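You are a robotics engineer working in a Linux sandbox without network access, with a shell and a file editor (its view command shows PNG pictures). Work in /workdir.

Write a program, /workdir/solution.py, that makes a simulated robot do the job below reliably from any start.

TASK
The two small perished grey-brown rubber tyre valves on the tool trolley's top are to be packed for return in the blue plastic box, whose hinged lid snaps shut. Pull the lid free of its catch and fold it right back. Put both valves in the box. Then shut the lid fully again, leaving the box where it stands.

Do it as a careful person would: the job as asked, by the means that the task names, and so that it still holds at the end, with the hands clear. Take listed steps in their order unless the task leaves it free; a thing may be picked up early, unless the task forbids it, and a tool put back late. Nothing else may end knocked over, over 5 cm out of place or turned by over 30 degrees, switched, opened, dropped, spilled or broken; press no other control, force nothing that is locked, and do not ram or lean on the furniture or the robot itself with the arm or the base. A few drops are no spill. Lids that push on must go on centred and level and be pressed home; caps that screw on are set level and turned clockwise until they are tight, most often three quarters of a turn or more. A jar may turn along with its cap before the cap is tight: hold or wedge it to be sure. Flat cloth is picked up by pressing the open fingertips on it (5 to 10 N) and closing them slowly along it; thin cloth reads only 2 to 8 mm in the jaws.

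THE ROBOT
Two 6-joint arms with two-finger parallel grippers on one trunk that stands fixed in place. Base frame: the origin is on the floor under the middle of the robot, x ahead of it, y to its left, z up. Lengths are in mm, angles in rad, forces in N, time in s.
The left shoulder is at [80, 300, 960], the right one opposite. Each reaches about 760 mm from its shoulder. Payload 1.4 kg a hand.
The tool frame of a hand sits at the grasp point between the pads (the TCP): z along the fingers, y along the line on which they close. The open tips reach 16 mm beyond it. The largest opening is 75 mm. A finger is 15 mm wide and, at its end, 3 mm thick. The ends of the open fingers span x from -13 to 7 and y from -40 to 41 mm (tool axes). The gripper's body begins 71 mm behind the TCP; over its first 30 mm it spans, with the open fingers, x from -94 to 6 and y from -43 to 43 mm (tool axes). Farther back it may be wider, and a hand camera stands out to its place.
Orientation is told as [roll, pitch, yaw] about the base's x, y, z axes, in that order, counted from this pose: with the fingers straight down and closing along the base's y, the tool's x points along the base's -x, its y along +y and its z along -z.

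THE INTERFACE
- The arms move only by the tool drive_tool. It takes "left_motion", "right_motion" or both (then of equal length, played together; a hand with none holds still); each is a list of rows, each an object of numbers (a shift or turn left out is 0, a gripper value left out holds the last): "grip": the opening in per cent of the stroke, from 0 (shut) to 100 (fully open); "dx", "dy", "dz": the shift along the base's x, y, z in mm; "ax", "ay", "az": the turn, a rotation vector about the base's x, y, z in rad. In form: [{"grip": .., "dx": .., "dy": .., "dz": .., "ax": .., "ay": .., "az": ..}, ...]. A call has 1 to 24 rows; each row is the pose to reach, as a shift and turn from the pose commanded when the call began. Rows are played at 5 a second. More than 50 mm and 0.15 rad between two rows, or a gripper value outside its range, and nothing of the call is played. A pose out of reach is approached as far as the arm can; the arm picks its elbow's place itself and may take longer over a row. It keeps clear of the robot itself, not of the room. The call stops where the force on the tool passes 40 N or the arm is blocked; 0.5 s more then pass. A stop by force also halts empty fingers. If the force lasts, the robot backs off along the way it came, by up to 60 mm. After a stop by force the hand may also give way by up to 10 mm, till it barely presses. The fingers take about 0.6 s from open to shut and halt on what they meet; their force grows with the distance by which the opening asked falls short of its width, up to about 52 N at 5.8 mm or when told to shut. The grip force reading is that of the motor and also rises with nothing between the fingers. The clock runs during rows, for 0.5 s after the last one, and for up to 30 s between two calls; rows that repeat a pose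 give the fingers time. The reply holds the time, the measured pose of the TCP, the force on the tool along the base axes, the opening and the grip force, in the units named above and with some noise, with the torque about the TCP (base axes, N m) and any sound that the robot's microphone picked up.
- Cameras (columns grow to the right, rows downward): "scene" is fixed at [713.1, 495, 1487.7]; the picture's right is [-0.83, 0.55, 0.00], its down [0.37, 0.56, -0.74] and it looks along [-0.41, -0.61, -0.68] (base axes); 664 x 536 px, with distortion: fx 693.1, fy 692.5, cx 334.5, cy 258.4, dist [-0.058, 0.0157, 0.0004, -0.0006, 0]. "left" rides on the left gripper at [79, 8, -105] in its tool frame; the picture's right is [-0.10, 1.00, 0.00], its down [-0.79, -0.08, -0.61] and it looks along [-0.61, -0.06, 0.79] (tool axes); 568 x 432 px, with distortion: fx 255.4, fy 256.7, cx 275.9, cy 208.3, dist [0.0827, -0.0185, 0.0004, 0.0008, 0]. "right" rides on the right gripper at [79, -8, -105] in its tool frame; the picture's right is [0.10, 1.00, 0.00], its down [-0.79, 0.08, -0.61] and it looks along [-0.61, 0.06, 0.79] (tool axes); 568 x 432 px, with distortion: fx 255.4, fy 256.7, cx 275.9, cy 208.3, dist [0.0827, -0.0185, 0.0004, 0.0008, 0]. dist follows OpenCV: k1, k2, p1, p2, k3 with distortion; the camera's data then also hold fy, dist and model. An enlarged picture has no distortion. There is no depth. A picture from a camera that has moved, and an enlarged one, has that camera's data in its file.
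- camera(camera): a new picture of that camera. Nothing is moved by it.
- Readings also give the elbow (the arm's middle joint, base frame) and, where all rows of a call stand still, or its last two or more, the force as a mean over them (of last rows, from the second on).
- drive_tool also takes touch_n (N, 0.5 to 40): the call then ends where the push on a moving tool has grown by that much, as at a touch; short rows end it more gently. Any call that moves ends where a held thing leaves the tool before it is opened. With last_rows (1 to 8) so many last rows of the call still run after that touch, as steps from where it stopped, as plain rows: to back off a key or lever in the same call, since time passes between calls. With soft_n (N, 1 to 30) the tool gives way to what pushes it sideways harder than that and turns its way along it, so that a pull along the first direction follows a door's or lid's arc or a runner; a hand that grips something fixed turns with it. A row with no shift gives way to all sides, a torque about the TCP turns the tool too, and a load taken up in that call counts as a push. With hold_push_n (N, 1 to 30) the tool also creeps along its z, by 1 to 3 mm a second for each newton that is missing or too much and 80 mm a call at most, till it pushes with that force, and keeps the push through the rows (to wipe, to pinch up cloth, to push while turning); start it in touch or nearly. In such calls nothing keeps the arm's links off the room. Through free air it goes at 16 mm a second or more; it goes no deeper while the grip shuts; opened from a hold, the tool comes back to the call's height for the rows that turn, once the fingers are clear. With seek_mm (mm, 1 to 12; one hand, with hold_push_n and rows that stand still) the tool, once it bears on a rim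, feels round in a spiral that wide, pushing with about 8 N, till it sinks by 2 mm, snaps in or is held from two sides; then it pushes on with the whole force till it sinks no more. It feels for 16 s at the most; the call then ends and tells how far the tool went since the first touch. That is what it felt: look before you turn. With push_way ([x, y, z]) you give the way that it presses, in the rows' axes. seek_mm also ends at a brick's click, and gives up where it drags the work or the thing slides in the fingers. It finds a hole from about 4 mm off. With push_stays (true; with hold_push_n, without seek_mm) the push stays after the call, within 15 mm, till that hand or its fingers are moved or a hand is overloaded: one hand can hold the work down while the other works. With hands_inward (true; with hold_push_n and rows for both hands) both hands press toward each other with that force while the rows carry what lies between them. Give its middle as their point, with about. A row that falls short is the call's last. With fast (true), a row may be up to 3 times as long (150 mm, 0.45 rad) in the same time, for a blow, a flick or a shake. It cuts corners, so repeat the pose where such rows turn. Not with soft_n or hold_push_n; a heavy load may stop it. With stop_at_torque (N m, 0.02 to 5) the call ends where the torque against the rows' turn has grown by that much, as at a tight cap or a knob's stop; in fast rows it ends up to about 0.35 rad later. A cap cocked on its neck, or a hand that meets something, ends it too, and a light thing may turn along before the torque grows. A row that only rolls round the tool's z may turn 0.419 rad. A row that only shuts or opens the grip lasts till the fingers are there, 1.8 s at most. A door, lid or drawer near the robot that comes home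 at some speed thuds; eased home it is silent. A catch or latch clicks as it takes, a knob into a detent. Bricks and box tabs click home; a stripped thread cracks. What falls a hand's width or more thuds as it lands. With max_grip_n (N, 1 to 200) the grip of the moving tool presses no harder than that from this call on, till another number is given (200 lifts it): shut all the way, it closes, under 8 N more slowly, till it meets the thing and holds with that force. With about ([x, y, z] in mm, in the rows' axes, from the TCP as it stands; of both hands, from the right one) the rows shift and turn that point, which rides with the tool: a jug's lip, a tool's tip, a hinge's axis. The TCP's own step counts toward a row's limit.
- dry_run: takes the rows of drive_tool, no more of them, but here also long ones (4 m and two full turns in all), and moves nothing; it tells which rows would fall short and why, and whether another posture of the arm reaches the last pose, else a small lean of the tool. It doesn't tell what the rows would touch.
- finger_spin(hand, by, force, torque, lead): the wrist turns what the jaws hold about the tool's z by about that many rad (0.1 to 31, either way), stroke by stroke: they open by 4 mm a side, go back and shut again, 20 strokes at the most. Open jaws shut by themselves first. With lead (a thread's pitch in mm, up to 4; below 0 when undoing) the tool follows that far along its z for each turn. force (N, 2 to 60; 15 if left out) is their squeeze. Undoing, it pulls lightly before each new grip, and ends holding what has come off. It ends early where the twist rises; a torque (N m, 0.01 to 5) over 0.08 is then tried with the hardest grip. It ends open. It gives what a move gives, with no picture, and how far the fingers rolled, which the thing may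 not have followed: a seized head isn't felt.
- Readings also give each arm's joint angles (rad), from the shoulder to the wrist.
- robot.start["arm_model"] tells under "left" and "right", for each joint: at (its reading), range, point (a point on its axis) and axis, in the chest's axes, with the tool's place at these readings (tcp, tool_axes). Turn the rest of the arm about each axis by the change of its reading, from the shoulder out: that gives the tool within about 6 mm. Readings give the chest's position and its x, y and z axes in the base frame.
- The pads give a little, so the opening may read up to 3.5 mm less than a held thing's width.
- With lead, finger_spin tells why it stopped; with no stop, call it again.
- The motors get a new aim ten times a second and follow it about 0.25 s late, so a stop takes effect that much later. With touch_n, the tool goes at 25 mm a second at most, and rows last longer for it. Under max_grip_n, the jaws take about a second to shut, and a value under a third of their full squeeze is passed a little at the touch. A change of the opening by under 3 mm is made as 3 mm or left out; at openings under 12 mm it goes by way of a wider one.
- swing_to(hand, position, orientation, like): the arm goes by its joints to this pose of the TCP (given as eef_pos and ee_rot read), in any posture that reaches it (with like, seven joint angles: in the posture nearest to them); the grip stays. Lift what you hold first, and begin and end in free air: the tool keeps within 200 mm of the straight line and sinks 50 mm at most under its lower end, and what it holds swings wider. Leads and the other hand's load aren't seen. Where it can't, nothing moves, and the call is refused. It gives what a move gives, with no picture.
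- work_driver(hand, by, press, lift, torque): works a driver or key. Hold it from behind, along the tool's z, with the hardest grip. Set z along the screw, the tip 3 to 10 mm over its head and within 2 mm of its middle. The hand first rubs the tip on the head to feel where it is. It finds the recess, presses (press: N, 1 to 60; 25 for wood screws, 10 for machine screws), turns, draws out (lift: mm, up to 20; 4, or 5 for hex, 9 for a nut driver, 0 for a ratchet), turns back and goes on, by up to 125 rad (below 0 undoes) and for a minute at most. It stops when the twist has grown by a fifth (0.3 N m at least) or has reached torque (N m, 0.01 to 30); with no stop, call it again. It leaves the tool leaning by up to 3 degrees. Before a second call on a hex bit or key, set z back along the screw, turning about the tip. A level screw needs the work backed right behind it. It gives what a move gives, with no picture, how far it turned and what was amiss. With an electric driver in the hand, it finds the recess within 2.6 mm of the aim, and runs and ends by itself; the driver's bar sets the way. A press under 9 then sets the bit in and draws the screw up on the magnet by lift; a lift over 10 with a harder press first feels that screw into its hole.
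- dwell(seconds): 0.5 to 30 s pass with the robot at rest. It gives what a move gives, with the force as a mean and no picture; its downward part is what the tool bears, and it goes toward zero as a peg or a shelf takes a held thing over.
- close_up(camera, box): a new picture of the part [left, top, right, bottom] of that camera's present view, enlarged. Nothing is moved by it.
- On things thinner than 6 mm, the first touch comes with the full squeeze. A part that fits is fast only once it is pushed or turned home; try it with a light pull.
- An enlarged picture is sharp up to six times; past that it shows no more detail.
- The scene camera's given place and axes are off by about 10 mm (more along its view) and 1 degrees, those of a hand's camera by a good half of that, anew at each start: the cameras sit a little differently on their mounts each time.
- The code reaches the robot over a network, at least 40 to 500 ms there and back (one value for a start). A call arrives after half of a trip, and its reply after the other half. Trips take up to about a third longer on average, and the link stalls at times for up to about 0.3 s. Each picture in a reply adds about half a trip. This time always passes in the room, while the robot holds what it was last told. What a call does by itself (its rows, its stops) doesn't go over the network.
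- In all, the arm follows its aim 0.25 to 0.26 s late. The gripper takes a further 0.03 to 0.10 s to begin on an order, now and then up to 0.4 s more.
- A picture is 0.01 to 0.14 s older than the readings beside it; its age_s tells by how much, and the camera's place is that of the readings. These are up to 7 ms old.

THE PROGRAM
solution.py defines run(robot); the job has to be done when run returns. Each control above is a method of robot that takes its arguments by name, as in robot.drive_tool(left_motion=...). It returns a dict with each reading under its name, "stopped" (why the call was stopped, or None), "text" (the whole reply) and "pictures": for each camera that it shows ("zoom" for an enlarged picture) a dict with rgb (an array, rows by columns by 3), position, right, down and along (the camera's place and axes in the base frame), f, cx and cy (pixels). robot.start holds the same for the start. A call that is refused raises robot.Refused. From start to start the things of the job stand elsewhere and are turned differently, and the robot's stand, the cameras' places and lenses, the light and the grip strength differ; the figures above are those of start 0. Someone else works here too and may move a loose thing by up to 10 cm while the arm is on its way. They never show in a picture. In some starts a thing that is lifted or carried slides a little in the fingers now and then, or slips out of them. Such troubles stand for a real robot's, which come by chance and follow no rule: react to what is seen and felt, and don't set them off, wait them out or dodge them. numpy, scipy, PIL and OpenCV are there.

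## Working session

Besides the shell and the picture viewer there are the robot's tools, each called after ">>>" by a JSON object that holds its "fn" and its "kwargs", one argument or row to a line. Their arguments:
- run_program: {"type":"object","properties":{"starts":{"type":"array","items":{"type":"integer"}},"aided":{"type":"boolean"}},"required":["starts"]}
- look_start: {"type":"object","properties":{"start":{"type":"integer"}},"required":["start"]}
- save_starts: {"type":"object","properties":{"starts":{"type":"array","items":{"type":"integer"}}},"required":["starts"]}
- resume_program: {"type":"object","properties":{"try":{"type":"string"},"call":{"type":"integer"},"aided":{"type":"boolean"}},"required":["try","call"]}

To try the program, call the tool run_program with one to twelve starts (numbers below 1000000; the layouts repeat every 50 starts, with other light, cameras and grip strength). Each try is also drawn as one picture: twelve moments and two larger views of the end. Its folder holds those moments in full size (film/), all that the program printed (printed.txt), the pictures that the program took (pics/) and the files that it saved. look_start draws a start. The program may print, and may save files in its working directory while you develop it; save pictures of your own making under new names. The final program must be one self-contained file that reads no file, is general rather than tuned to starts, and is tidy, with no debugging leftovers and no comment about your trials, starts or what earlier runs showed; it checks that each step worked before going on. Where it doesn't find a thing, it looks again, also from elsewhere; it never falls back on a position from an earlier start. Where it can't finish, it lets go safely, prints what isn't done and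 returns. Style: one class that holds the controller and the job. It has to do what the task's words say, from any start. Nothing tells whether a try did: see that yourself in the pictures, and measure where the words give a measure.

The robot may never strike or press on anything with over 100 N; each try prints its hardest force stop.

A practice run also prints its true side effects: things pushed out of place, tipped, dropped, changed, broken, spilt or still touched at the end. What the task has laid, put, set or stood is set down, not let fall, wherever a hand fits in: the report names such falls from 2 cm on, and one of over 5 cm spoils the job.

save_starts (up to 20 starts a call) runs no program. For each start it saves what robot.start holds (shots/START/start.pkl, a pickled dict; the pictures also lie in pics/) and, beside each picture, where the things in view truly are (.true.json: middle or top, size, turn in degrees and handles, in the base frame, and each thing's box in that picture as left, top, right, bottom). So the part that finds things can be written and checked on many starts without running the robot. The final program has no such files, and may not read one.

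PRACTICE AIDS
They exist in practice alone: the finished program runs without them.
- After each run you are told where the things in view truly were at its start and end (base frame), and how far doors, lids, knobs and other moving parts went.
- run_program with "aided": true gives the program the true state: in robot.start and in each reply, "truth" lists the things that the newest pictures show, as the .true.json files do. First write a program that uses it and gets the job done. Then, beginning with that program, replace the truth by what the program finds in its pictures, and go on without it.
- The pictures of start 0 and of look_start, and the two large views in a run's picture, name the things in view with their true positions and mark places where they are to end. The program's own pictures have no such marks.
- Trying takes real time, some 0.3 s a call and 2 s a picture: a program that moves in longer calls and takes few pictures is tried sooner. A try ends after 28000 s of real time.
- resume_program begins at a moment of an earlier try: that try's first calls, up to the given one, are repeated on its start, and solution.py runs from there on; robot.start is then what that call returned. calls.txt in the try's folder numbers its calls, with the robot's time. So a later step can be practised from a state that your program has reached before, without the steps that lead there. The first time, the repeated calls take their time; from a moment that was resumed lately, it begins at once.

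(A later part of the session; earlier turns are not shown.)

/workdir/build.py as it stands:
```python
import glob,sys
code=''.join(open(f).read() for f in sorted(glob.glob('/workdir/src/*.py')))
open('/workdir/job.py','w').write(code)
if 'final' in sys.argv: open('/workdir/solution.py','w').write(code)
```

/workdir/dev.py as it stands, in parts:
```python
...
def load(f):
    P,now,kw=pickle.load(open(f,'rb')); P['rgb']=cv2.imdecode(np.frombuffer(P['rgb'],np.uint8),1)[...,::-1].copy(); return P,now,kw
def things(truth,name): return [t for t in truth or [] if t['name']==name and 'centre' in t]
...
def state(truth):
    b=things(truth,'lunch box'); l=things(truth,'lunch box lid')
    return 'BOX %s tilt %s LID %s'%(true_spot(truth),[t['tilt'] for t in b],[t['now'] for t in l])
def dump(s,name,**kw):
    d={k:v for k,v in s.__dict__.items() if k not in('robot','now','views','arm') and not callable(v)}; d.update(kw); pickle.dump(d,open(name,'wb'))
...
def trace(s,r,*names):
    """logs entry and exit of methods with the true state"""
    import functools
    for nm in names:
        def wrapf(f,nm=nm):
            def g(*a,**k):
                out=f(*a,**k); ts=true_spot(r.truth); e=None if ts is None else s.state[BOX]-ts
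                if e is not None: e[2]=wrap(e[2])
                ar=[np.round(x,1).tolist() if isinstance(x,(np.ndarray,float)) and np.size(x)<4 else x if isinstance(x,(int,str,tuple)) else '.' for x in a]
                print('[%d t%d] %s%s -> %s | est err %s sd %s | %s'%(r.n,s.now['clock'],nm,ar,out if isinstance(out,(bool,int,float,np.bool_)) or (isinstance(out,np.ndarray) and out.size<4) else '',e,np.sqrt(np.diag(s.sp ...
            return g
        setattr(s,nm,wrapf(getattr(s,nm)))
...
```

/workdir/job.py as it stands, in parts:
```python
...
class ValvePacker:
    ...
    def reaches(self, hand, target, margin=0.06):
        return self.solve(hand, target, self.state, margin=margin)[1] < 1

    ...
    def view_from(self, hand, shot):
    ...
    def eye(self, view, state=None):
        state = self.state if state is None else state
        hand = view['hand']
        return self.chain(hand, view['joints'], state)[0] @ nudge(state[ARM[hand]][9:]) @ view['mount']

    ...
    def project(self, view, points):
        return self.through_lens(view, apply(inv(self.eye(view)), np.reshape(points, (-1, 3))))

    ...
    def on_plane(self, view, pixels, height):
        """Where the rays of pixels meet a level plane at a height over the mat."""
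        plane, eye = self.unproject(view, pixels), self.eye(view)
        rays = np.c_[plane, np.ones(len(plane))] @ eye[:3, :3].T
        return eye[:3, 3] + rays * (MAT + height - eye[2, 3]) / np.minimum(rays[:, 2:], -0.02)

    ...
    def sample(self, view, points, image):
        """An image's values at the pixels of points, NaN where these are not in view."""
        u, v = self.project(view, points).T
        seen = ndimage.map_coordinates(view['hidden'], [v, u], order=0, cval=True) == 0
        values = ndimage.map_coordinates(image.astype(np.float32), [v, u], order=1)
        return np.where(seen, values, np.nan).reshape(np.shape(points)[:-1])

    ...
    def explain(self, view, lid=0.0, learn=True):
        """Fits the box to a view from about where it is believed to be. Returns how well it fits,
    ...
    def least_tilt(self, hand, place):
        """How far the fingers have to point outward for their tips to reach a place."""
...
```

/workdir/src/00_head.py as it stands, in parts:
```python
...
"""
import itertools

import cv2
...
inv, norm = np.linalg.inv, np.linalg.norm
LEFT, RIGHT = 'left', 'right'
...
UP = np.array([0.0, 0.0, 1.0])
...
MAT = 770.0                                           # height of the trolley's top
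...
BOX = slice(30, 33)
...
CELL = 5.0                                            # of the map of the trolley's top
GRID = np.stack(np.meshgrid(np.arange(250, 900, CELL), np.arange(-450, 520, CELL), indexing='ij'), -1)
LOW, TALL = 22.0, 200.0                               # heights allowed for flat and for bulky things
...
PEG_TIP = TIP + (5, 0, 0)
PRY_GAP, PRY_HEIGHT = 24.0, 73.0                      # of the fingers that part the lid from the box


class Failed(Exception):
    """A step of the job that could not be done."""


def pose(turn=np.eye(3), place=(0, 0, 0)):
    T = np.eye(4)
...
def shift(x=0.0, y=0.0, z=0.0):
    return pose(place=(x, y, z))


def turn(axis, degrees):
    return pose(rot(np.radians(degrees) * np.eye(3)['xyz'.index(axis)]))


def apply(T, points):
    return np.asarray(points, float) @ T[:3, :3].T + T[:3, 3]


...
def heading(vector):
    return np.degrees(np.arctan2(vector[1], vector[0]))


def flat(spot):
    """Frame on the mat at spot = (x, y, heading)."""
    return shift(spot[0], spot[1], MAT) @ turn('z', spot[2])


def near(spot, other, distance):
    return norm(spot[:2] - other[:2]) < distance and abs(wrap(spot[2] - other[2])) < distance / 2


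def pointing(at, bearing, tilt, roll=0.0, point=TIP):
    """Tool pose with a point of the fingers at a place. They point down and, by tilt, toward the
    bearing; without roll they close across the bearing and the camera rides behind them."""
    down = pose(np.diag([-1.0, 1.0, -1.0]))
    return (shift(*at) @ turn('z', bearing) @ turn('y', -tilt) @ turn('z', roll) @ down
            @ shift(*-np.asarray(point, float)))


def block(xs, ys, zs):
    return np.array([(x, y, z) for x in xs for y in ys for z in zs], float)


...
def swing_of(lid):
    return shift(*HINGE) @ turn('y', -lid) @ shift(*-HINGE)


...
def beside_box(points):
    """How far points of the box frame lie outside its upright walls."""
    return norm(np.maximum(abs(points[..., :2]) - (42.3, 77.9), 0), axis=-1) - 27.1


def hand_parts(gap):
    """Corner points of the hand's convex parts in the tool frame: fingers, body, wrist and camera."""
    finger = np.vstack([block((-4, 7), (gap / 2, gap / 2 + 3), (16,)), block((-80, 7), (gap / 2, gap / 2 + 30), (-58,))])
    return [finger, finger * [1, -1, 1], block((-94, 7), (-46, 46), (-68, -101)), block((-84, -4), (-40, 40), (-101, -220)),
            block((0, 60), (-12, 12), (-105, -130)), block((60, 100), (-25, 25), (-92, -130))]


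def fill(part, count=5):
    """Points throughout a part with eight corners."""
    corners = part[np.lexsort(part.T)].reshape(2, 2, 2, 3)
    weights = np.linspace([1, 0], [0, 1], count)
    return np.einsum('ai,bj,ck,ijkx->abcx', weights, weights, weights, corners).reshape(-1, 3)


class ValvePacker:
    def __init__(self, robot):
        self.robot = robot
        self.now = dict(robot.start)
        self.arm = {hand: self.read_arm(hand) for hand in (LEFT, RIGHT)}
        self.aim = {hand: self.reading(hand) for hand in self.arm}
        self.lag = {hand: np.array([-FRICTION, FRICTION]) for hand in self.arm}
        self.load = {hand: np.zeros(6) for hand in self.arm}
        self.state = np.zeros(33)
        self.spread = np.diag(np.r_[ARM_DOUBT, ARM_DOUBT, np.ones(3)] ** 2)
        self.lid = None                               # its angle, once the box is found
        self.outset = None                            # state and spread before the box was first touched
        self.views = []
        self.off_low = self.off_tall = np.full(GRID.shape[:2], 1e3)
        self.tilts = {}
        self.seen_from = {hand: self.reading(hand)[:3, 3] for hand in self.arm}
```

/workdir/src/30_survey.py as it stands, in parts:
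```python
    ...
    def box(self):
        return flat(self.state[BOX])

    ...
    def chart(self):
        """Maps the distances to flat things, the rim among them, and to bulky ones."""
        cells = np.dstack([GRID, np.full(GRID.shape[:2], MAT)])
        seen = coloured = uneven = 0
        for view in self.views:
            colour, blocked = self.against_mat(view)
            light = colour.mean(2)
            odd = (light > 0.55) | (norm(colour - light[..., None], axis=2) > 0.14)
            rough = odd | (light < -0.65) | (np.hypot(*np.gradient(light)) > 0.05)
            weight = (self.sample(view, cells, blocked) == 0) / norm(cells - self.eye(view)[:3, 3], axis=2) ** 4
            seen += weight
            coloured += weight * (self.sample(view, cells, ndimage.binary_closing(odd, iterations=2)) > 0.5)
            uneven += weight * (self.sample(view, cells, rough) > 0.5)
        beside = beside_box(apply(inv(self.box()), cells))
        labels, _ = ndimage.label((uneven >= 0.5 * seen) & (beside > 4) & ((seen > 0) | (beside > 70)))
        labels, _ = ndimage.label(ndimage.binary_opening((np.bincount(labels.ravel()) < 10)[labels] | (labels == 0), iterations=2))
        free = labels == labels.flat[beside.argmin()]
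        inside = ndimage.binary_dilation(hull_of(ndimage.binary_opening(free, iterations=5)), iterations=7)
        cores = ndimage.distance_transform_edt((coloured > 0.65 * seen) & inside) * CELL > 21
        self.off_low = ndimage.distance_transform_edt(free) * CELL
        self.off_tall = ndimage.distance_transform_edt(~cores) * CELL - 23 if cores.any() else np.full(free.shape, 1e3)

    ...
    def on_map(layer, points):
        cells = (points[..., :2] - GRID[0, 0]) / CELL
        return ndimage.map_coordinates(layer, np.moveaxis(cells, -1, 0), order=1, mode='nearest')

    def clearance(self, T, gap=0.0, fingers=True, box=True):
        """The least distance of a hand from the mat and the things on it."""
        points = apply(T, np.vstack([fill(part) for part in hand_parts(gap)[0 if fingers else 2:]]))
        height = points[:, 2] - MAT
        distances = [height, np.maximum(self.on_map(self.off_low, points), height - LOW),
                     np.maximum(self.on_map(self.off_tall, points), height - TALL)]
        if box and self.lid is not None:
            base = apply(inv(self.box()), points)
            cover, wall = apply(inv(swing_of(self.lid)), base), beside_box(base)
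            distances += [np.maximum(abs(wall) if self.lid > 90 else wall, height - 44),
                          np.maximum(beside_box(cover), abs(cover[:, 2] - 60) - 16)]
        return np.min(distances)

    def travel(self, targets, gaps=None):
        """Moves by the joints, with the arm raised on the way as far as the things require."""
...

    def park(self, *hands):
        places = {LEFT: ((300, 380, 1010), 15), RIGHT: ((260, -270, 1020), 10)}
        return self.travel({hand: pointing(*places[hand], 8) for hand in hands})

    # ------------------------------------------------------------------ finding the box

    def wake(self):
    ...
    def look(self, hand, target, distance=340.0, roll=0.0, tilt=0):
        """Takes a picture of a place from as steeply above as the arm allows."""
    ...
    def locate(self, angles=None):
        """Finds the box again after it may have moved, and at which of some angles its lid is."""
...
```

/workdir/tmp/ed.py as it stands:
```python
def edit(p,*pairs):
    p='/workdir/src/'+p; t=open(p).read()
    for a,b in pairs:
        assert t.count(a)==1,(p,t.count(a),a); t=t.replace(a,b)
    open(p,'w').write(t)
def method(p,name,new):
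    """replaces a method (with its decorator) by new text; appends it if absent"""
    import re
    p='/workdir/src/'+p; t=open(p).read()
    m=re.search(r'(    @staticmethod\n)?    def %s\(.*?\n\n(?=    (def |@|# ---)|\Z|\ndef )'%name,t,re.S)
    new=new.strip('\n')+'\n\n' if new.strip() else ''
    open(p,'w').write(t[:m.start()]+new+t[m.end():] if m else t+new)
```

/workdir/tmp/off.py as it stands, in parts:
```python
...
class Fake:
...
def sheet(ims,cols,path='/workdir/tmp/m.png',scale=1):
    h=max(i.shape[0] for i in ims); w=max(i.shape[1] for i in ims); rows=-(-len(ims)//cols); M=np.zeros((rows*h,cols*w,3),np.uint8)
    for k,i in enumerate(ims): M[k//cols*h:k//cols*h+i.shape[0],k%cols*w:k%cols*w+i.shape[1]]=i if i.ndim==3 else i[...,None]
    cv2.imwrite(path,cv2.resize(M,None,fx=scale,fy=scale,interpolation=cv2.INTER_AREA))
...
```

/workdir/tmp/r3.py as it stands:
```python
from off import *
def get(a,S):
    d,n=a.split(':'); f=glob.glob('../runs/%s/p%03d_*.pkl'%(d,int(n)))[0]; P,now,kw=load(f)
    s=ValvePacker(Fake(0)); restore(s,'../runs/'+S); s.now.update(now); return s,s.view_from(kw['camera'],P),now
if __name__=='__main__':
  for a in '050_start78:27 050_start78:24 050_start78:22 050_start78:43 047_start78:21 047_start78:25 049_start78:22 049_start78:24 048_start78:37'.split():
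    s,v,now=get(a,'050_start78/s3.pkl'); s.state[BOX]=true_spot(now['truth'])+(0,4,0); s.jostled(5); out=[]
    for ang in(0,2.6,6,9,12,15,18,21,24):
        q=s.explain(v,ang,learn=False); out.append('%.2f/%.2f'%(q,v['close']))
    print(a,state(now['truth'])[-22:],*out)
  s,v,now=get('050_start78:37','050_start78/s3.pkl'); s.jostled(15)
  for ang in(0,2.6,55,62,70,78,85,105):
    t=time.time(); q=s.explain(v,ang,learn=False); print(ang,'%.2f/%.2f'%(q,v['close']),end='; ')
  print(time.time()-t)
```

View /workdir/tmp/m.png

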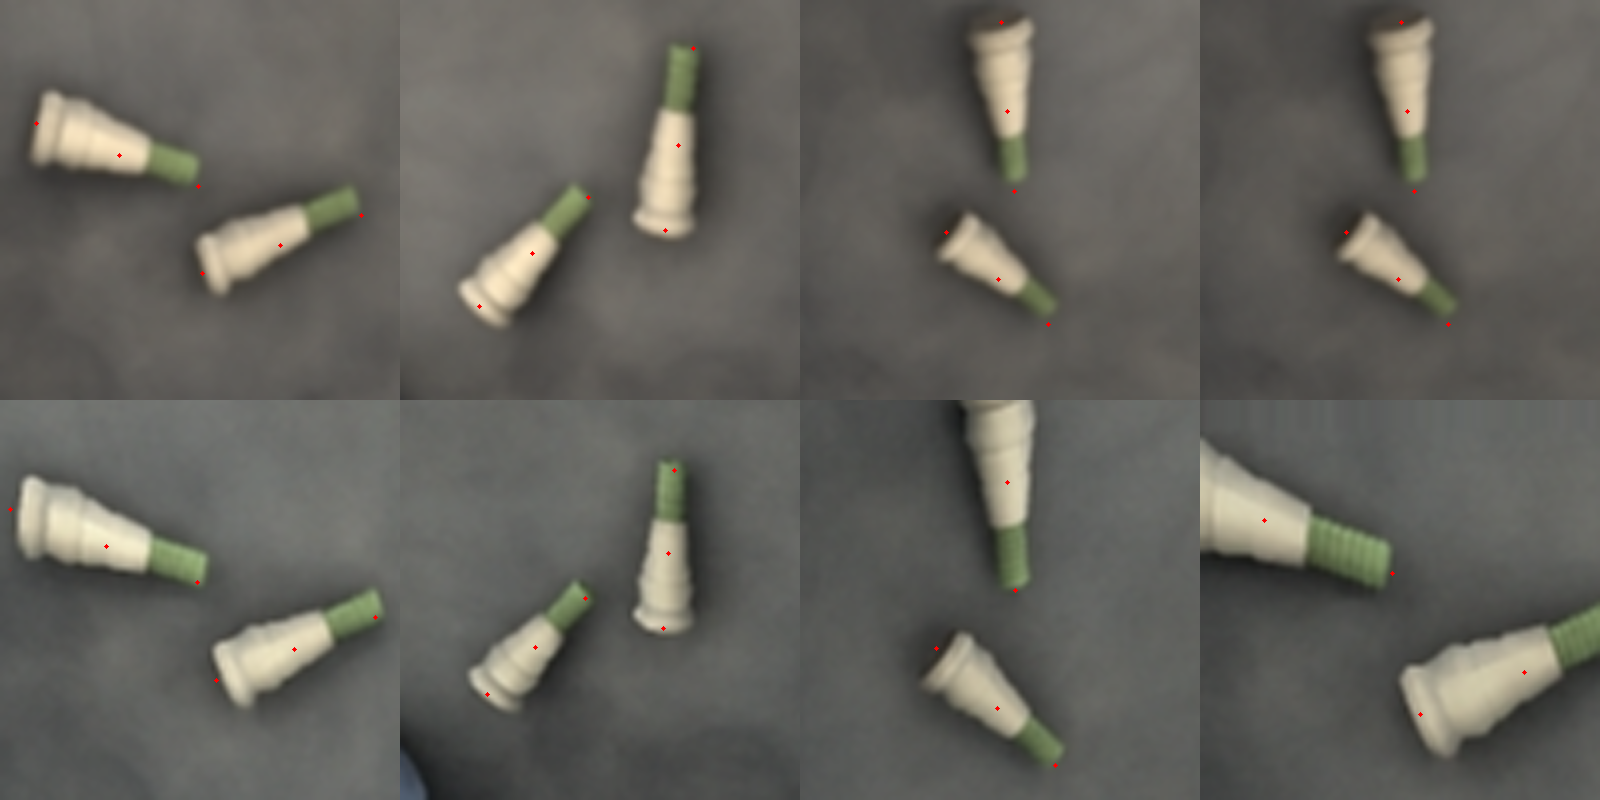

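```bash
cd /workdir; cat > src/60_valves.py <<'E'
    # ------------------------------------------------------------------ the valves

    def valves_in(self, view):
        """The spots of the valves in a view: the middle of a pale cone and the heading of the green cap on it."""
        colour = np.log(cv2.GaussianBlur(view['rgb'].astype(np.float32), (0, 0), 0.7) + 12)
        rows, columns = view['hidden'].shape
        colour -= np.median(colour[-rows // 8:, 2 * columns // 5:3 * columns // 5], axis=(0, 1))
        green = colour[..., 1] - colour[..., ::2].max(2)
        labels, count = ndimage.label(ndimage.binary_opening((green > 0.07) & ~view['hidden'], np.ones((2, 2))))
        found = []
        for label in range(1, count + 1):
            cap = self.on_plane(view, np.argwhere(labels == label)[:, ::-1], VALVE_RADIUS)
            if not (4 < np.ptp(cap, axis=0).max() < 26 and self.on_map(self.top, cap.mean(0)[None]) > 0.5):
                continue
            frames = [shift(*cap.mean(0)) @ turn('z', facing) @ shift(along, across)
                      for facing in range(0, 360, 4) for along in (-26, -23.5, -21) for across in (-1.5, 0, 1.5)]
            cone, around = (self.sample(view, np.array([apply(T, points) for T in frames]), colour[..., 0])
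                            for points in (CONE, AROUND_CONE))
            seen = (np.isnan(cone).mean(1) < 0.2) & (np.isnan(around).mean(1) < 0.6)
            if not seen.any():
                continue
            best = np.flatnonzero(seen)[np.argmax(np.nanmean(cone[seen], axis=1) - np.nanmean(around[seen], axis=1))]
            contrast = np.nanpercentile(cone[best], 20) - np.nanpercentile(around[best], 60)
            warmth = np.nanmedian(self.sample(view, apply(frames[best], CONE), colour[..., 0] - colour[..., 2]))
            found.append((contrast, warmth, np.r_[frames[best][:2, 3], heading(frames[best][:2, 0])]))
        view['found'] = found
        valves = []
        for contrast, warmth, spot in sorted(found, key=lambda entry: -entry[0]):
            if contrast > 0.2 and -0.1 < warmth < 0.45 and all(norm(spot[:2] - other[:2]) > 10 for other in valves):
                valves.append(spot)
        return valves

E
cd tmp; python - <<'E'
from ed import *
edit('00_head.py',("""PRY_GAP, PRY_HEIGHT = 24.0, 73.0                      # of the fingers that part the lid from the box
""","""PRY_GAP, PRY_HEIGHT = 24.0, 73.0                      # of the fingers that part the lid from the box

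# A valve lies along x with its cap ahead. Points on its rubber cone and just beside it:
VALVE_RADIUS = 9.0
CONE = np.array([(x, y * (5.2 - 0.16 * x), 0) for x in range(-11, 16, 5) for y in (-1, 0, 1)])
AROUND_CONE = np.array([(x, y * (11.5 - 0.16 * x), 0) for x in range(-11, 16, 5) for y in (-1, 1)]
                       + [(-19, y, 0) for y in (-5, 0, 5)])
"""))
edit('10_arms.py') if 0 else None
edit('00_head.py',("""        self.tilts = {}
""","""        self.top = np.ones(GRID.shape[:2])
        self.tilts = {}
""")) if 'self.tilts = {}' in open('/workdir/src/00_head.py').read() else edit('10_arms.py',("""        self.tilts = {}
""","""        self.top = np.ones(GRID.shape[:2])
        self.tilts = {}
"""))
edit('30_survey.py',("""        self.off_low = ndimage""","""        self.top = inside.astype(float)
        self.off_low = ndimage"""))
E
cd ..; python build.py; cd tmp; cat > v2.py <<'E'
from off import *
from multiprocessing import Pool
def one(f):
    try: P,now,kw=load(f)
    except Exception: return []
    if kw.get('camera') not in (LEFT,RIGHT) or 'box' in kw or not now.get('truth'): return []
    n=int(os.path.dirname(f).split('start')[-1])%50
    if n>=30: return []
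    s=ValvePacker(Fake(n)); s.now.update(now); v=s.view_from(kw['camera'],P)
    T=sorted({tuple(t['centre'][:2]) for g in glob.glob(f'/workdir/shots/{n}/pics/*.true.json') for t in things(json.load(open(g))['things'],'perished snap-in valve')})
    if len(T)<2: return []
    c=np.array(T[-1])+(50,145); s.top=(abs(GRID-c)<(247,382)).all(2).astype(float)
    V=s.valves_in(v); out=[]; used=set()
    for t in T:
        p=np.array([*t,779]); d=norm(p-s.eye(v)[:3,3]); vis=np.isfinite(s.sample(v,p+block((-45,45),(-45,45),(0,)),v['rgb'][...,0])).all() and apply(inv(s.eye(v)),p)[2]>50
        m=[i for i,e in enumerate(v['found']) if norm(e[2][:2]-t)<45]; used|=set(m)
        if vis: out.append(('T',f,d,len([e for e in V if norm(e[:2]-t)<45])>0,max([v['found'][i][:2] for i in m],default=(-9,-9)),len(V)))
    for i,e in enumerate(v['found']):
        if i not in used: out.append(('F',f,0,any(e[2] is q for q in V),e[:2],e[2]))
    return out
if __name__=='__main__':
    F=sorted(f for k in sys.argv[1:] for f in glob.glob('../runs/%s*/p*.pkl'%k)); print(len(F))
    R=[e for o in Pool(os.cpu_count()).map(one,F) for e in o]; pickle.dump(R,open('v2.pkl','wb'))
    for lo,hi in((0,300),(300,400),(400,500),(500,600),(600,900)):
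        A=[e for e in R if e[0]=='T' and lo<e[2]<=hi]; G=np.array([e[4] for e in A if e[3]])
        if len(G): print(lo,hi,len(A),'hit',len(G),'both',sum(e[5]==2 for e in A),'contrast',np.percentile(G[:,0],(1,10,50)).round(2).tolist(),'warm',np.percentile(G[:,1],(1,50,99)).round(2).tolist())
    B=[e for e in R if e[0]=='F']; print('other candidates',len(B),'accepted',sum(e[3] for e in B))
    for e in [e for e in B if e[3]][:10]: print(e[1][8:],np.round(e[4],2).tolist(),e[5])
    for e in [e for e in R if e[0]=='T' and not e[3] and e[2]<500][:20]: print('miss',e[1][8:],round(e[2]),np.round(e[4],2).tolist())
E
nproc; time python v2.py 037 038 039 043 051 052
```

```text
2
406
0 300 3 hit 2 both 2 contrast [0.44, 0.46, 0.55] warm [0.17, 0.17, 0.17]
300 400 20 hit 19 both 18 contrast [0.25, 0.43, 0.55] warm [0.15, 0.17, 0.21]
400 500 57 hit 27 both 31 contrast [0.23, 0.25, 0.41] warm [0.15, 0.16, 0.19]
500 600 82 hit 39 both 53 contrast [0.21, 0.28, 0.37] warm [0.13, 0.16, 0.19]
600 900 8 hit 5 both 5 contrast [0.29, 0.33, 0.44] warm [0.13, 0.16, 0.18]
other candidates 75 accepted 60
037_start103/p013_l.pkl [0.38999998569488525, 0.14000000059604645] [483.3 -64.9 136. ]
037_start103/p013_l.pkl [0.4300000071525574, 0.14000000059604645] [ 474.4 -105.   104. ]
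037_start103/p017_l.pkl [0.5099999904632568, 0.15000000596046448] [ 474.7 -105.8  100. ]
037_start103/p020_l.pkl [0.4699999988079071, 0.17000000178813934] [ 475.4 -140.6   96. ]
037_start105/p003_l.pkl [0.28999999165534973, 0.1899999976158142] [ 631.5 -134.5  136. ]
037_start105/p003_l.pkl [0.5199999809265137, 0.23000000417232513] [ 627.9 -189.5  104. ]
037_start105/p017_l.pkl [0.5099999904632568, 0.20999999344348907] [ 615.8 -199.4  108. ]
037_start105/p020_l.pkl [0.6600000262260437, 0.23000000417232513] [ 630.9 -191.3  100. ]
037_start110/p003_l.pkl [0.38999998569488525, 0.14000000059604645] [ 625.9 -175.9  136. ]
037_start110/p003_l.pkl [0.46000000834465027, 0.15000000596046448] [ 626.9 -229.2  108. ]
miss 037_start105/p017_l.pkl 292 [-9, -9]
miss 037_start113/p009_l.pkl 313 [-9, -9]
miss 038_start155/p005_l.pkl 430 [0.1899999976158142, 0.15000000596046448]
miss 038_start155/p013_l.pkl 476 [-9, -9]
miss 038_start166/p003_l.pkl 475 [-9, -9]
miss 038_start166/p013_l.pkl 439 [-9, -9]
miss 038_start166/p017_l.pkl 465 [-9, -9]
miss 038_start166/p017_l.pkl 434 [-9, -9]
miss 038_start166/p021_l.pkl 476 [-9, -9]
miss 039_start60/p007_l.pkl 477 [0.18000000715255737, 0.20999999344348907]
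miss 039_start63/p007_l.pkl 470 [-9, -9]
miss 039_start63/p011_l.pkl 473 [-9, -9]
miss 043_start57/p016_l.pkl 496 [-9, -9]
miss 043_start57/p020_l.pkl 475 [-9, -9]
miss 043_start57/p020_l.pkl 454 [-9, -9]
miss 043_start57/p022_l.pkl 465 [-9, -9]
miss 043_start57/p022_l.pkl 441 [-9, -9]
miss 043_start75/p022_l.pkl 454 [-9, -9]
miss 043_start75/p022_l.pkl 427 [-9, -9]
miss 043_start78/p020_l.pkl 449 [-9, -9]
real	0m19.691s
user	0m24.859s
sys	0m1.910s
```

```bash
cd /workdir/tmp; cat > v3.py <<'E'
from off import *
R=pickle.load(open('v2.pkl','rb')); ims=[]
for f in list(dict.fromkeys(e[1] for e in R if e[0]=='T' and not e[3] and e[2]<480))[:12]:
    P,now,kw=load(f); n=int(os.path.dirname(f).split('start')[-1])%50; s=ValvePacker(Fake(n)); s.now.update(now); v=s.view_from(kw['camera'],P)
    T=sorted({tuple(t['centre'][:2]) for g in glob.glob(f'/workdir/shots/{n}/pics/*.true.json') for t in things(json.load(open(g))['things'],'perished snap-in valve')})
    u=s.project(v,(*np.mean(T,0),779))[0]; im=cv2.getRectSubPix(np.ascontiguousarray(v['rgb'][...,::-1]),(130,100),tuple(map(float,u)))
    ims.append(label(cv2.resize(im,None,fx=2.5,fy=2.5,interpolation=cv2.INTER_CUBIC),f[17:-4]))
sheet(ims,4)
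print([ (e[1][8:],np.round(e[4],2).tolist(),e[5]) for e in R if e[0]=='F' and e[3] and min(abs(e[5][2]-137),abs(e[5][2]-98))>14])
print([ (np.round(e[4],2).tolist(),e[5]) for e in R if e[0]=='F' and not e[3]])
E
python v3.py | cut -c1-1200
```

```text
[]
[([0.10000000149011612, 0.1599999964237213], array([453.9, -50.5, 124. ])), ([-0.05999999865889549, 0.05999999865889549], array([460.9,  -5.1, -96. ])), ([0.18000000715255737, 0.18000000715255737], array([ 583.5, -156.9,  128. ])), ([0.09000000357627869, 0.1599999964237213], array([ 585.2, -155.9,  132. ])), ([0.10000000149011612, 0.15000000596046448], array([ 585.3, -152.2,  132. ])), ([-0.15000000596046448, 0.11999999731779099], array([561. , -68.5, 116. ])), ([0.1599999964237213, 0.18000000715255737], array([ 512.5, -176.6,  132. ])), ([-0.1599999964237213, 0.18000000715255737], array([ 515.6, -120.4,  128. ])), ([0.1899999976158142, 0.20999999344348907], array([ 574.4, -191.5,  132. ])), ([0.14000000059604645, 0.1599999964237213], array([ 573.5, -155.4,  128. ])), ([0.1599999964237213, 0.12999999523162842], array([ 580.2, -150.1,  132. ])), ([0.18000000715255737, 0.14000000059604645], array([ 582. , -146.5,  132. ])), ([-0.07999999821186066, 0.10999999940395355], array([547.5, -58.2, 108. ])), ([-0.14000000059604645, 0.15000000596046448], array([550.9, -59.6, 116. ])), ([-0.28999999165534973, 0.029999999329447746], array([ 505.8,  -96.9, -172. ]))]
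```

View /workdir/tmp/m.png

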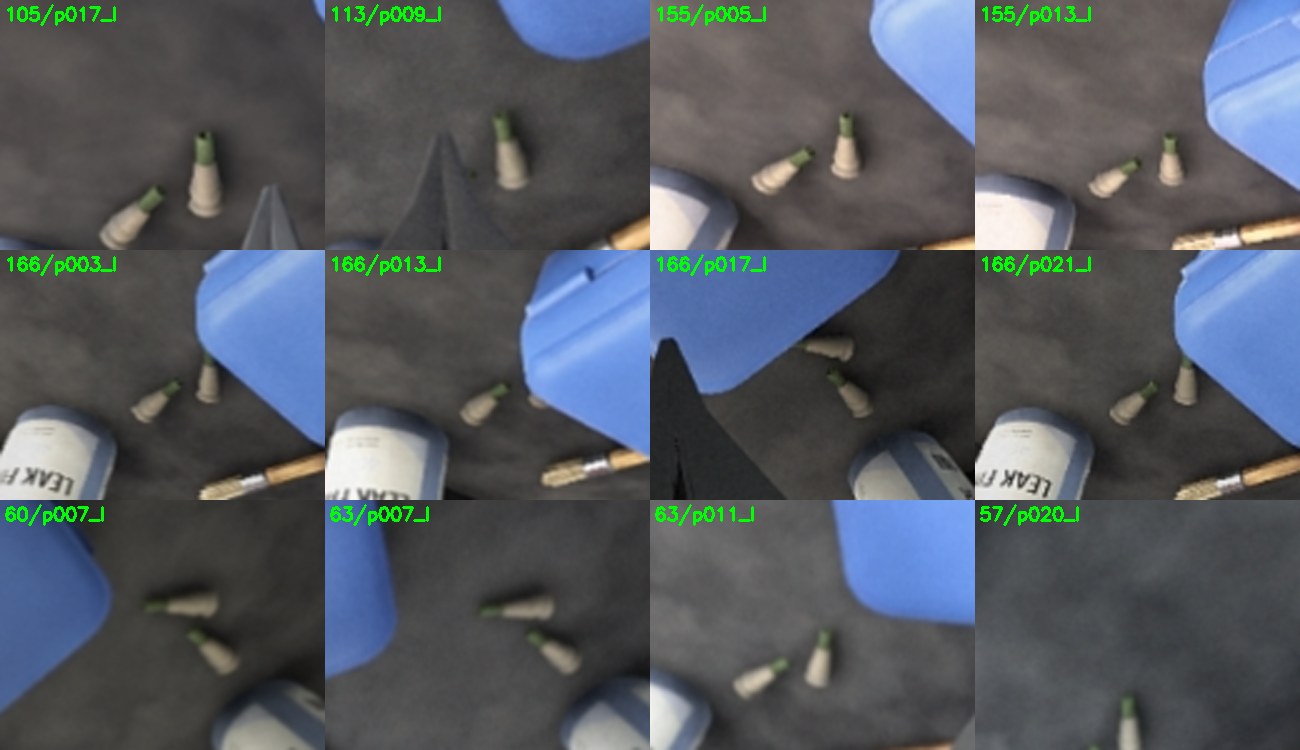

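```bash
cd /workdir/tmp; cat > v4.py <<'E'
from off import *
s=ValvePacker(Fake(0)); foot=s.arm[RIGHT]['points'][0]; print(foot, s.arm[RIGHT]['range'])
for z in (779,835): print(z,[(d,s.least_tilt(RIGHT,np.array([foot[0]+d,foot[1],z]))) for d in range(400,800,30)])
for f in sorted(glob.glob('../runs/03[789]*/log.txt'))+sorted(glob.glob('../runs/04[0-3]*/log.txt')):
    L=[l for l in open(f) if 'work_spot' in l]
    if L: print(f[8:-8],L[0].split('->')[1].split('|')[0],end='; ')
E
python v4.py
```

```text
[  59.9 -299.9  919.2] [[-2.6 -1.5  0.  -1.5  0.  -2.1]
 [ 3.   2.1  3.1  1.5  3.1  2.1]]
779 [(400, -15), (430, -6), (460, 0), (490, 6), (520, 15), (550, 21), (580, 27), (610, 33), (640, 42), (670, 48), (700, 57), (730, 66), (760, 120), (790, 120)]
835 [(400, -9), (430, -3), (460, 3), (490, 9), (520, 18), (550, 24), (580, 30), (610, 36), (640, 42), (670, 51), (700, 57), (730, 66), (760, 120), (790, 120)]
041_start57  [ 510.  210. -108.] ; 042_start57  [ 510.  210. -108.] ; 043_start57  [ 510.  210. -108.] ; 043_start78  [ 530.  120. -108.] ; 
```

```bash
cd /workdir/tmp; python - <<'E'
from ed import *
edit('00_head.py',("""VALVE_RADIUS = 9.0
""","""VALVE_RADIUS = 9.0
VALVE = np.array([(x, radius * np.cos(a), radius * np.sin(a)) for x, radius in ((-14, 9), (0, 8), (15, 5), (30, 4))
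                  for a in np.arange(8) * np.pi / 4])
"""),("""# A valve lies along x with its cap ahead. Points on its rubber cone and just beside it:
""","""PINCH = np.array([1.0, 0.0, 9.0])                     # where the fingers hold a valve, in the tool frame
PICK_GAP, RELEASE_GAP = 36.0, 27.0
FLOOR, BRIM = 4.0, 44.0                               # of the open box

# A valve lies along x with its cap ahead. Points of its hull, on its rubber cone and just beside that:
"""),('''def fill(part, count=5):
    """Points throughout a part with eight corners."""
    corners = part[np.lexsort(part.T)].reshape(2, 2, 2, 3)
    weights = np.linspace([1, 0], [0, 1], count)
    return np.einsum('ai,bj,ck,ijkx->abcx', weights, weights, weights, corners).reshape(-1, 3)
''','''@functools.lru_cache(maxsize=64)
def hand_points(gap):
    """Points throughout the fingers, and throughout the rest of the hand."""
    def fill(part, *counts):
        weights = [np.linspace([1, 0], [0, 1], count) for count in counts]
        return np.einsum('ai,bj,ck,ijkx->abcx', *weights, part[np.lexsort(part.T)].reshape(2, 2, 2, 3)).reshape(-1, 3)

    parts = hand_parts(gap)
    return np.vstack([fill(part, 13, 2, 7) for part in parts[:2]]), np.vstack([fill(part, 5, 5, 5) for part in parts[2:]])
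'''),("import itertools\n","import functools\nimport itertools\n"))
method('30_survey.py','clearance','''
    def clearance(self, T, gap=0.0, fingers=True, box=True, sink=0.0):
        """The least distance of a hand from the mat and the things on it. For the fingers, the mat
        counts as lower by sink."""
        tips, body = hand_points(gap)
        points = apply(T, np.vstack([body, tips]) if fingers else body)
        height = points[:, 2] - MAT
        distances = [height + sink * (np.arange(len(points)) >= len(body)),
                     np.maximum(self.on_map(self.off_low, points), height - LOW),
                     np.maximum(self.on_map(self.off_tall, points), height - TALL)]
        if box and self.lid is not None:
            base = apply(inv(self.box()), points)
            cover, wall = apply(inv(swing_of(self.lid)), base), beside_box(base)
            distances += [np.maximum(abs(wall + 3) - 3 if self.lid > 90 else wall, height - BRIM),
                          np.maximum(beside_box(cover), abs(cover[:, 2] - 60) - 16)]
        return np.min(distances)
''')
method('30_survey.py','park','''
    def park(self, *hands):
        """Takes hands out of the way; from there the left camera watches the box."""
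        poses = {LEFT: pointing((300, 380, 1010), 15, 8, -45), RIGHT: pointing((260, -270, 1020), 10, 8)}
        return self.travel({hand: poses[hand] for hand in hands})
''')
edit('60_valves.py',("np.nanpercentile(cone[best], 20)","np.nanpercentile(cone[best], 30)"),("contrast > 0.2 and","contrast > 0.15 and"))
open('/workdir/src/60_valves.py','a').write('''    def in_box(self, valve):
        return beside_box(apply(inv(self.box()), (*valve[:2], MAT))) < 0

    def loose_valves(self, view):
        return [valve for valve in self.valves_in(view) if not self.in_box(valve)]

    def packed_valves(self, expected):
        """The valves that lie in the box; it is looked into from several sides till as many are seen as expected."""
        packed = [valve for valve in self.valves_in(self.locate()) if self.in_box(valve)]
        for roll, tilt in ((-60, 0), (60, 0), (-100, 16), (100, 16)):
            if len(packed) >= expected:
                break
            self.park(RIGHT)
            view = self.look(LEFT, apply(self.box(), (0, 0, FLOOR)), 330, roll, tilt)
            self.explain(view, self.lid)
            packed = max(packed, [valve for valve in self.valves_in(view) if self.in_box(valve)], key=len)
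        return packed

    def search_valves(self):
        """Looks over the trolley until valves are seen outside the box, first where the survey saw any."""
        seen = [valve[:2] for view in self.views[::-1] for valve in self.loose_valves(view)]
        middle = GRID[self.top > 0].mean(0)
        places = seen[:1] + [middle + step for step in ((-50, -160), (60, -160), (-90, -20), (70, 0), (-120, -270), (80, -280))]
        self.park(LEFT)
        for roll, place in itertools.product((-40, 50), places):
            valves = self.loose_valves(self.look(RIGHT, (*place, MAT), 330, roll))
            if valves:
                return valves
        return []

    def poised(self, place, posture):
        """Pose of the right hand that pinches at a place. Its posture is the outward and the sideways
        tilt of the fingers, and their roll."""
        outward, sideways, roll = posture
        return (shift(*place) @ turn('z', heading(place - self.arm[RIGHT]['points'][0])) @ turn('y', -outward)
                @ turn('x', sideways) @ pointing((0, 0, 0), 0, 0, roll, PINCH))

    def postures(self, place, step):
        least = max(self.least_tilt(RIGHT, place) - 3, -8)
        return map(np.array, itertools.product(least + np.array([0, 6, 14]), range(-36, 37, 9), range(-108, 109, step)))

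    def grasp_for(self, valves, tried):
        """The valve, and the posture, that give the most level and the roomiest grasp."""
        options = []
        for valve in valves:
            place, axis = np.r_[valve[:2], MAT + VALVE_RADIUS], flat(valve)[:3, 0]
            others = [apply(flat(other) @ shift(z=VALVE_RADIUS), VALVE) for other in valves if other is not valve]
            for posture in self.postures(place, 6):
                T = self.poised(place, posture)
                askew, slope = abs(T[:3, 1] @ axis), abs(T[2, 1])
                if askew > 0.35:
                    continue
                room = min(self.clearance(shift(*-back * T[:3, 2]) @ T, PICK_GAP, sink=40) for back in (0, 50))
                tips = apply(T, hand_points(PICK_GAP)[0][-56:])
                tips = np.vstack([tips, tips - 2 * np.outer((tips - place) @ T[:3, 1], T[:3, 1])])
                elbowed = min([norm(tips[:, None] - other, axis=2).min() for other in others] + [8])
                stale = sum(norm(posture - old) < 25 and near(valve, spot, 12) for spot, old in tried)
                options.append((max(22 - room, 0) + max(8 - room, 0) * 3 + 8 - elbowed + 35 * slope + 25 * askew
                                + 10 * (1 + T[2, 2]) + 15 * stale, valve, posture, T))
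        for _, valve, posture, T in sorted(options, key=lambda option: option[0]):
            if self.reaches(RIGHT, T, 0.04) and self.reaches(RIGHT, shift(z=50) @ T, 0.0):
                return valve, posture
        raise Failed('a valve lies out of reach')

    def berth_for(self, held, posture, packed):
        """The place in the box, and the posture, at which a held valve is let go the lowest."""
        options, lowest = [], np.vstack([held, *hand_parts(RELEASE_GAP)[:2]])
        for x, y in itertools.product((-25, 0, 25), (-55, -20, 20, 55)):
            place = apply(self.box(), (x, y, FLOOR))
            crowded = sum(max(55 - norm(place[:2] - valve[:2]), 0) for valve in packed)
            for new in self.postures(place, 18):
                height = place[2] - apply(self.poised(place, new), lowest)[:, 2].min()
                options += [(height + more + crowded + 0.02 * abs(new - posture).sum(), place + (height + more) * UP, new)
                            for more in (0, 5, 10, 16, 24)]
        for _, place, new in sorted(options, key=lambda option: option[0]):
            T = self.poised(place, new)
            if self.clearance(T, RELEASE_GAP, sink=40) > 7 and self.reaches(RIGHT, T, 0.04):
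                return place, new
        raise Failed('the inside of the box is out of reach')

''')
E
cd ..; python build.py; cd tmp; cat > v5.py <<'E'
from r3 import *
s,v,now=get('052_start75:67','052_start75/s5.pkl'); s.top=np.ones(GRID.shape[:2])
V=s.valves_in(v); print(V)
cells=np.min([norm(GRID-e[:2],axis=2) for e in V],0)<38; s.off_low=ndimage.distance_transform_edt((s.off_low>0)|cells)*CELL
print('bottle dist',s.on_map(s.off_tall,np.array([e[:2] for e in V])),[norm(e[:2]-(470,-245))-36 for e in V])
L,Tl=s.off_low.copy(),s.off_tall.copy(); B=s.state[BOX].copy()
for dx,dy in((0,0),(50,0),(100,50),(100,-50),(0,-50)):
  s.off_low,s.off_tall=[ndimage.shift(a,(dx/CELL,dy/CELL),order=0,mode='nearest') for a in(L,Tl)]; s.state[BOX]=B+(dx,dy,0); W=[e+(dx,dy,0) for e in V]
  W.sort(key=lambda e:-e[1])
  for A in(W,W[1:]):
    t=time.time(); valve,p=s.grasp_for(A,[]); place=np.r_[valve[:2],MAT+9]; T=s.poised(place,p); t1=time.time()
    held=apply(inv(T)@flat(valve)@shift(z=9),VALVE)
    out=[]
    for R in (560,620,650,680,710):
        k=s.state[BOX].copy(); s.state[BOX]=(500,-300+np.sqrt(R**2-440**2),-108); o=s.off_low; s.off_low=o*0+999; 
        try: q,new=s.berth_for(held,p,[]); out.append('%d:%.0f%s'%(R,q[2]-MAT-13,new.tolist()))
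        except Failed: out.append('%d:-'%R)
        s.state[BOX]=k; s.off_low=o
    print((dx,dy),valve,p,'slope %.0f askew %.0f room %.0f'%(np.degrees(np.arcsin(T[2,1])),np.degrees(np.arcsin(T[:3,1]@flat(valve)[:3,0])),s.clearance(T,PICK_GAP,sink=40)),'t %.1f %.1f'%(t1-t,(time.time()-t1)/5),'\n     ',*out)
E
python v5.py
```

```text
[array([ 477.6, -107.1,  140. ]), array([ 472.5, -158.4,  104. ])]
bottle dist [110.2  58.6] [np.float64(102.15133290800966), np.float64(50.59768673017581)]
(0, 0) [ 472.5 -158.4  104. ] [  -8  -36 -102] slope -1 askew -5 room 21 t 0.7 1.9 
      560:1[12, -36, -72] 620:1[36, -27, -36] 650:0[42, 0, 0] 680:6[45, 0, 36] 710:25[48, 0, 0]
(0, 0) [ 472.5 -158.4  104. ] [  -8  -36 -102] slope -1 askew -5 room 21 t 0.4 1.4 
      560:1[12, -36, -72] 620:1[36, -27, -36] 650:0[42, 0, 0] 680:6[45, 0, 36] 710:25[48, 0, 0]
(50, 0) [ 527.6 -107.1  140. ] [ 12 -18 -60] slope 2 askew 1 room 38 t 0.6 1.2 
      560:-0[12, -18, -54] 620:2[30, -18, -36] 650:3[36, 0, 18] 680:6[45, 0, 36] 710:23[51, -9, 18]
(50, 0) [ 522.5 -158.4  104. ] [  3 -36 -90] slope 3 askew 3 room 18 t 0.3 1.7 
      560:1[12, -36, -72] 620:1[36, -27, -36] 650:0[42, 0, 0] 680:6[45, 0, 36] 710:25[48, 0, 0]
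(100, 50) [577.6 -57.1 140. ] [ 21 -27 -60] slope 6 askew 2 room 27 t 0.7 1.6 
      560:0[18, -27, -54] 620:1[36, -27, -36] 650:0[42, 0, 0] 680:6[45, 0, 36] 710:27[48, -9, 0]
(100, 50) [ 572.5 -108.4  104. ] [ 15 -36 -96] slope 18 askew 1 room 18 t 0.3 1.8 
      560:1[12, -36, -72] 620:1[36, -27, -36] 650:0[42, 0, 0] 680:6[45, 0, 36] 710:26[48, -9, 0]
(100, -50) [ 577.6 -157.1  140. ] [ 12 -18 -54] slope -1 askew -1 room 40 t 0.6 1.3 
      560:-0[12, -18, -54] 620:2[30, -18, -36] 650:3[36, 0, 18] 680:6[45, 0, 36] 710:23[51, -9, 18]
(100, -50) [ 572.5 -208.4  104. ] [ 12 -36 -84] slope 8 askew 1 room 19 t 0.3 1.7 
      560:1[12, -36, -72] 620:1[36, -27, -36] 650:0[42, 0, 0] 680:6[45, 0, 36] 710:25[48, 0, 0]
(0, -50) [ 472.5 -208.4  104. ] [ -2 -36 -90] slope -2 askew -1 room 20 t 0.7 1.5 
      560:1[12, -36, -72] 620:1[36, -27, -36] 650:0[42, 0, 0] 680:6[45, 0, 36] 710:25[48, 0, 0]
(0, -50) [ 472.5 -208.4  104. ] [ -2 -36 -90] slope -2 askew -1 room 20 t 0.3 1.4 
      560:1[12, -36, -72] 620:1[36, -27, -36] 650:0[42, 0, 0] 680:6[45, 0, 36] 710:25[48, 0, 0]
```

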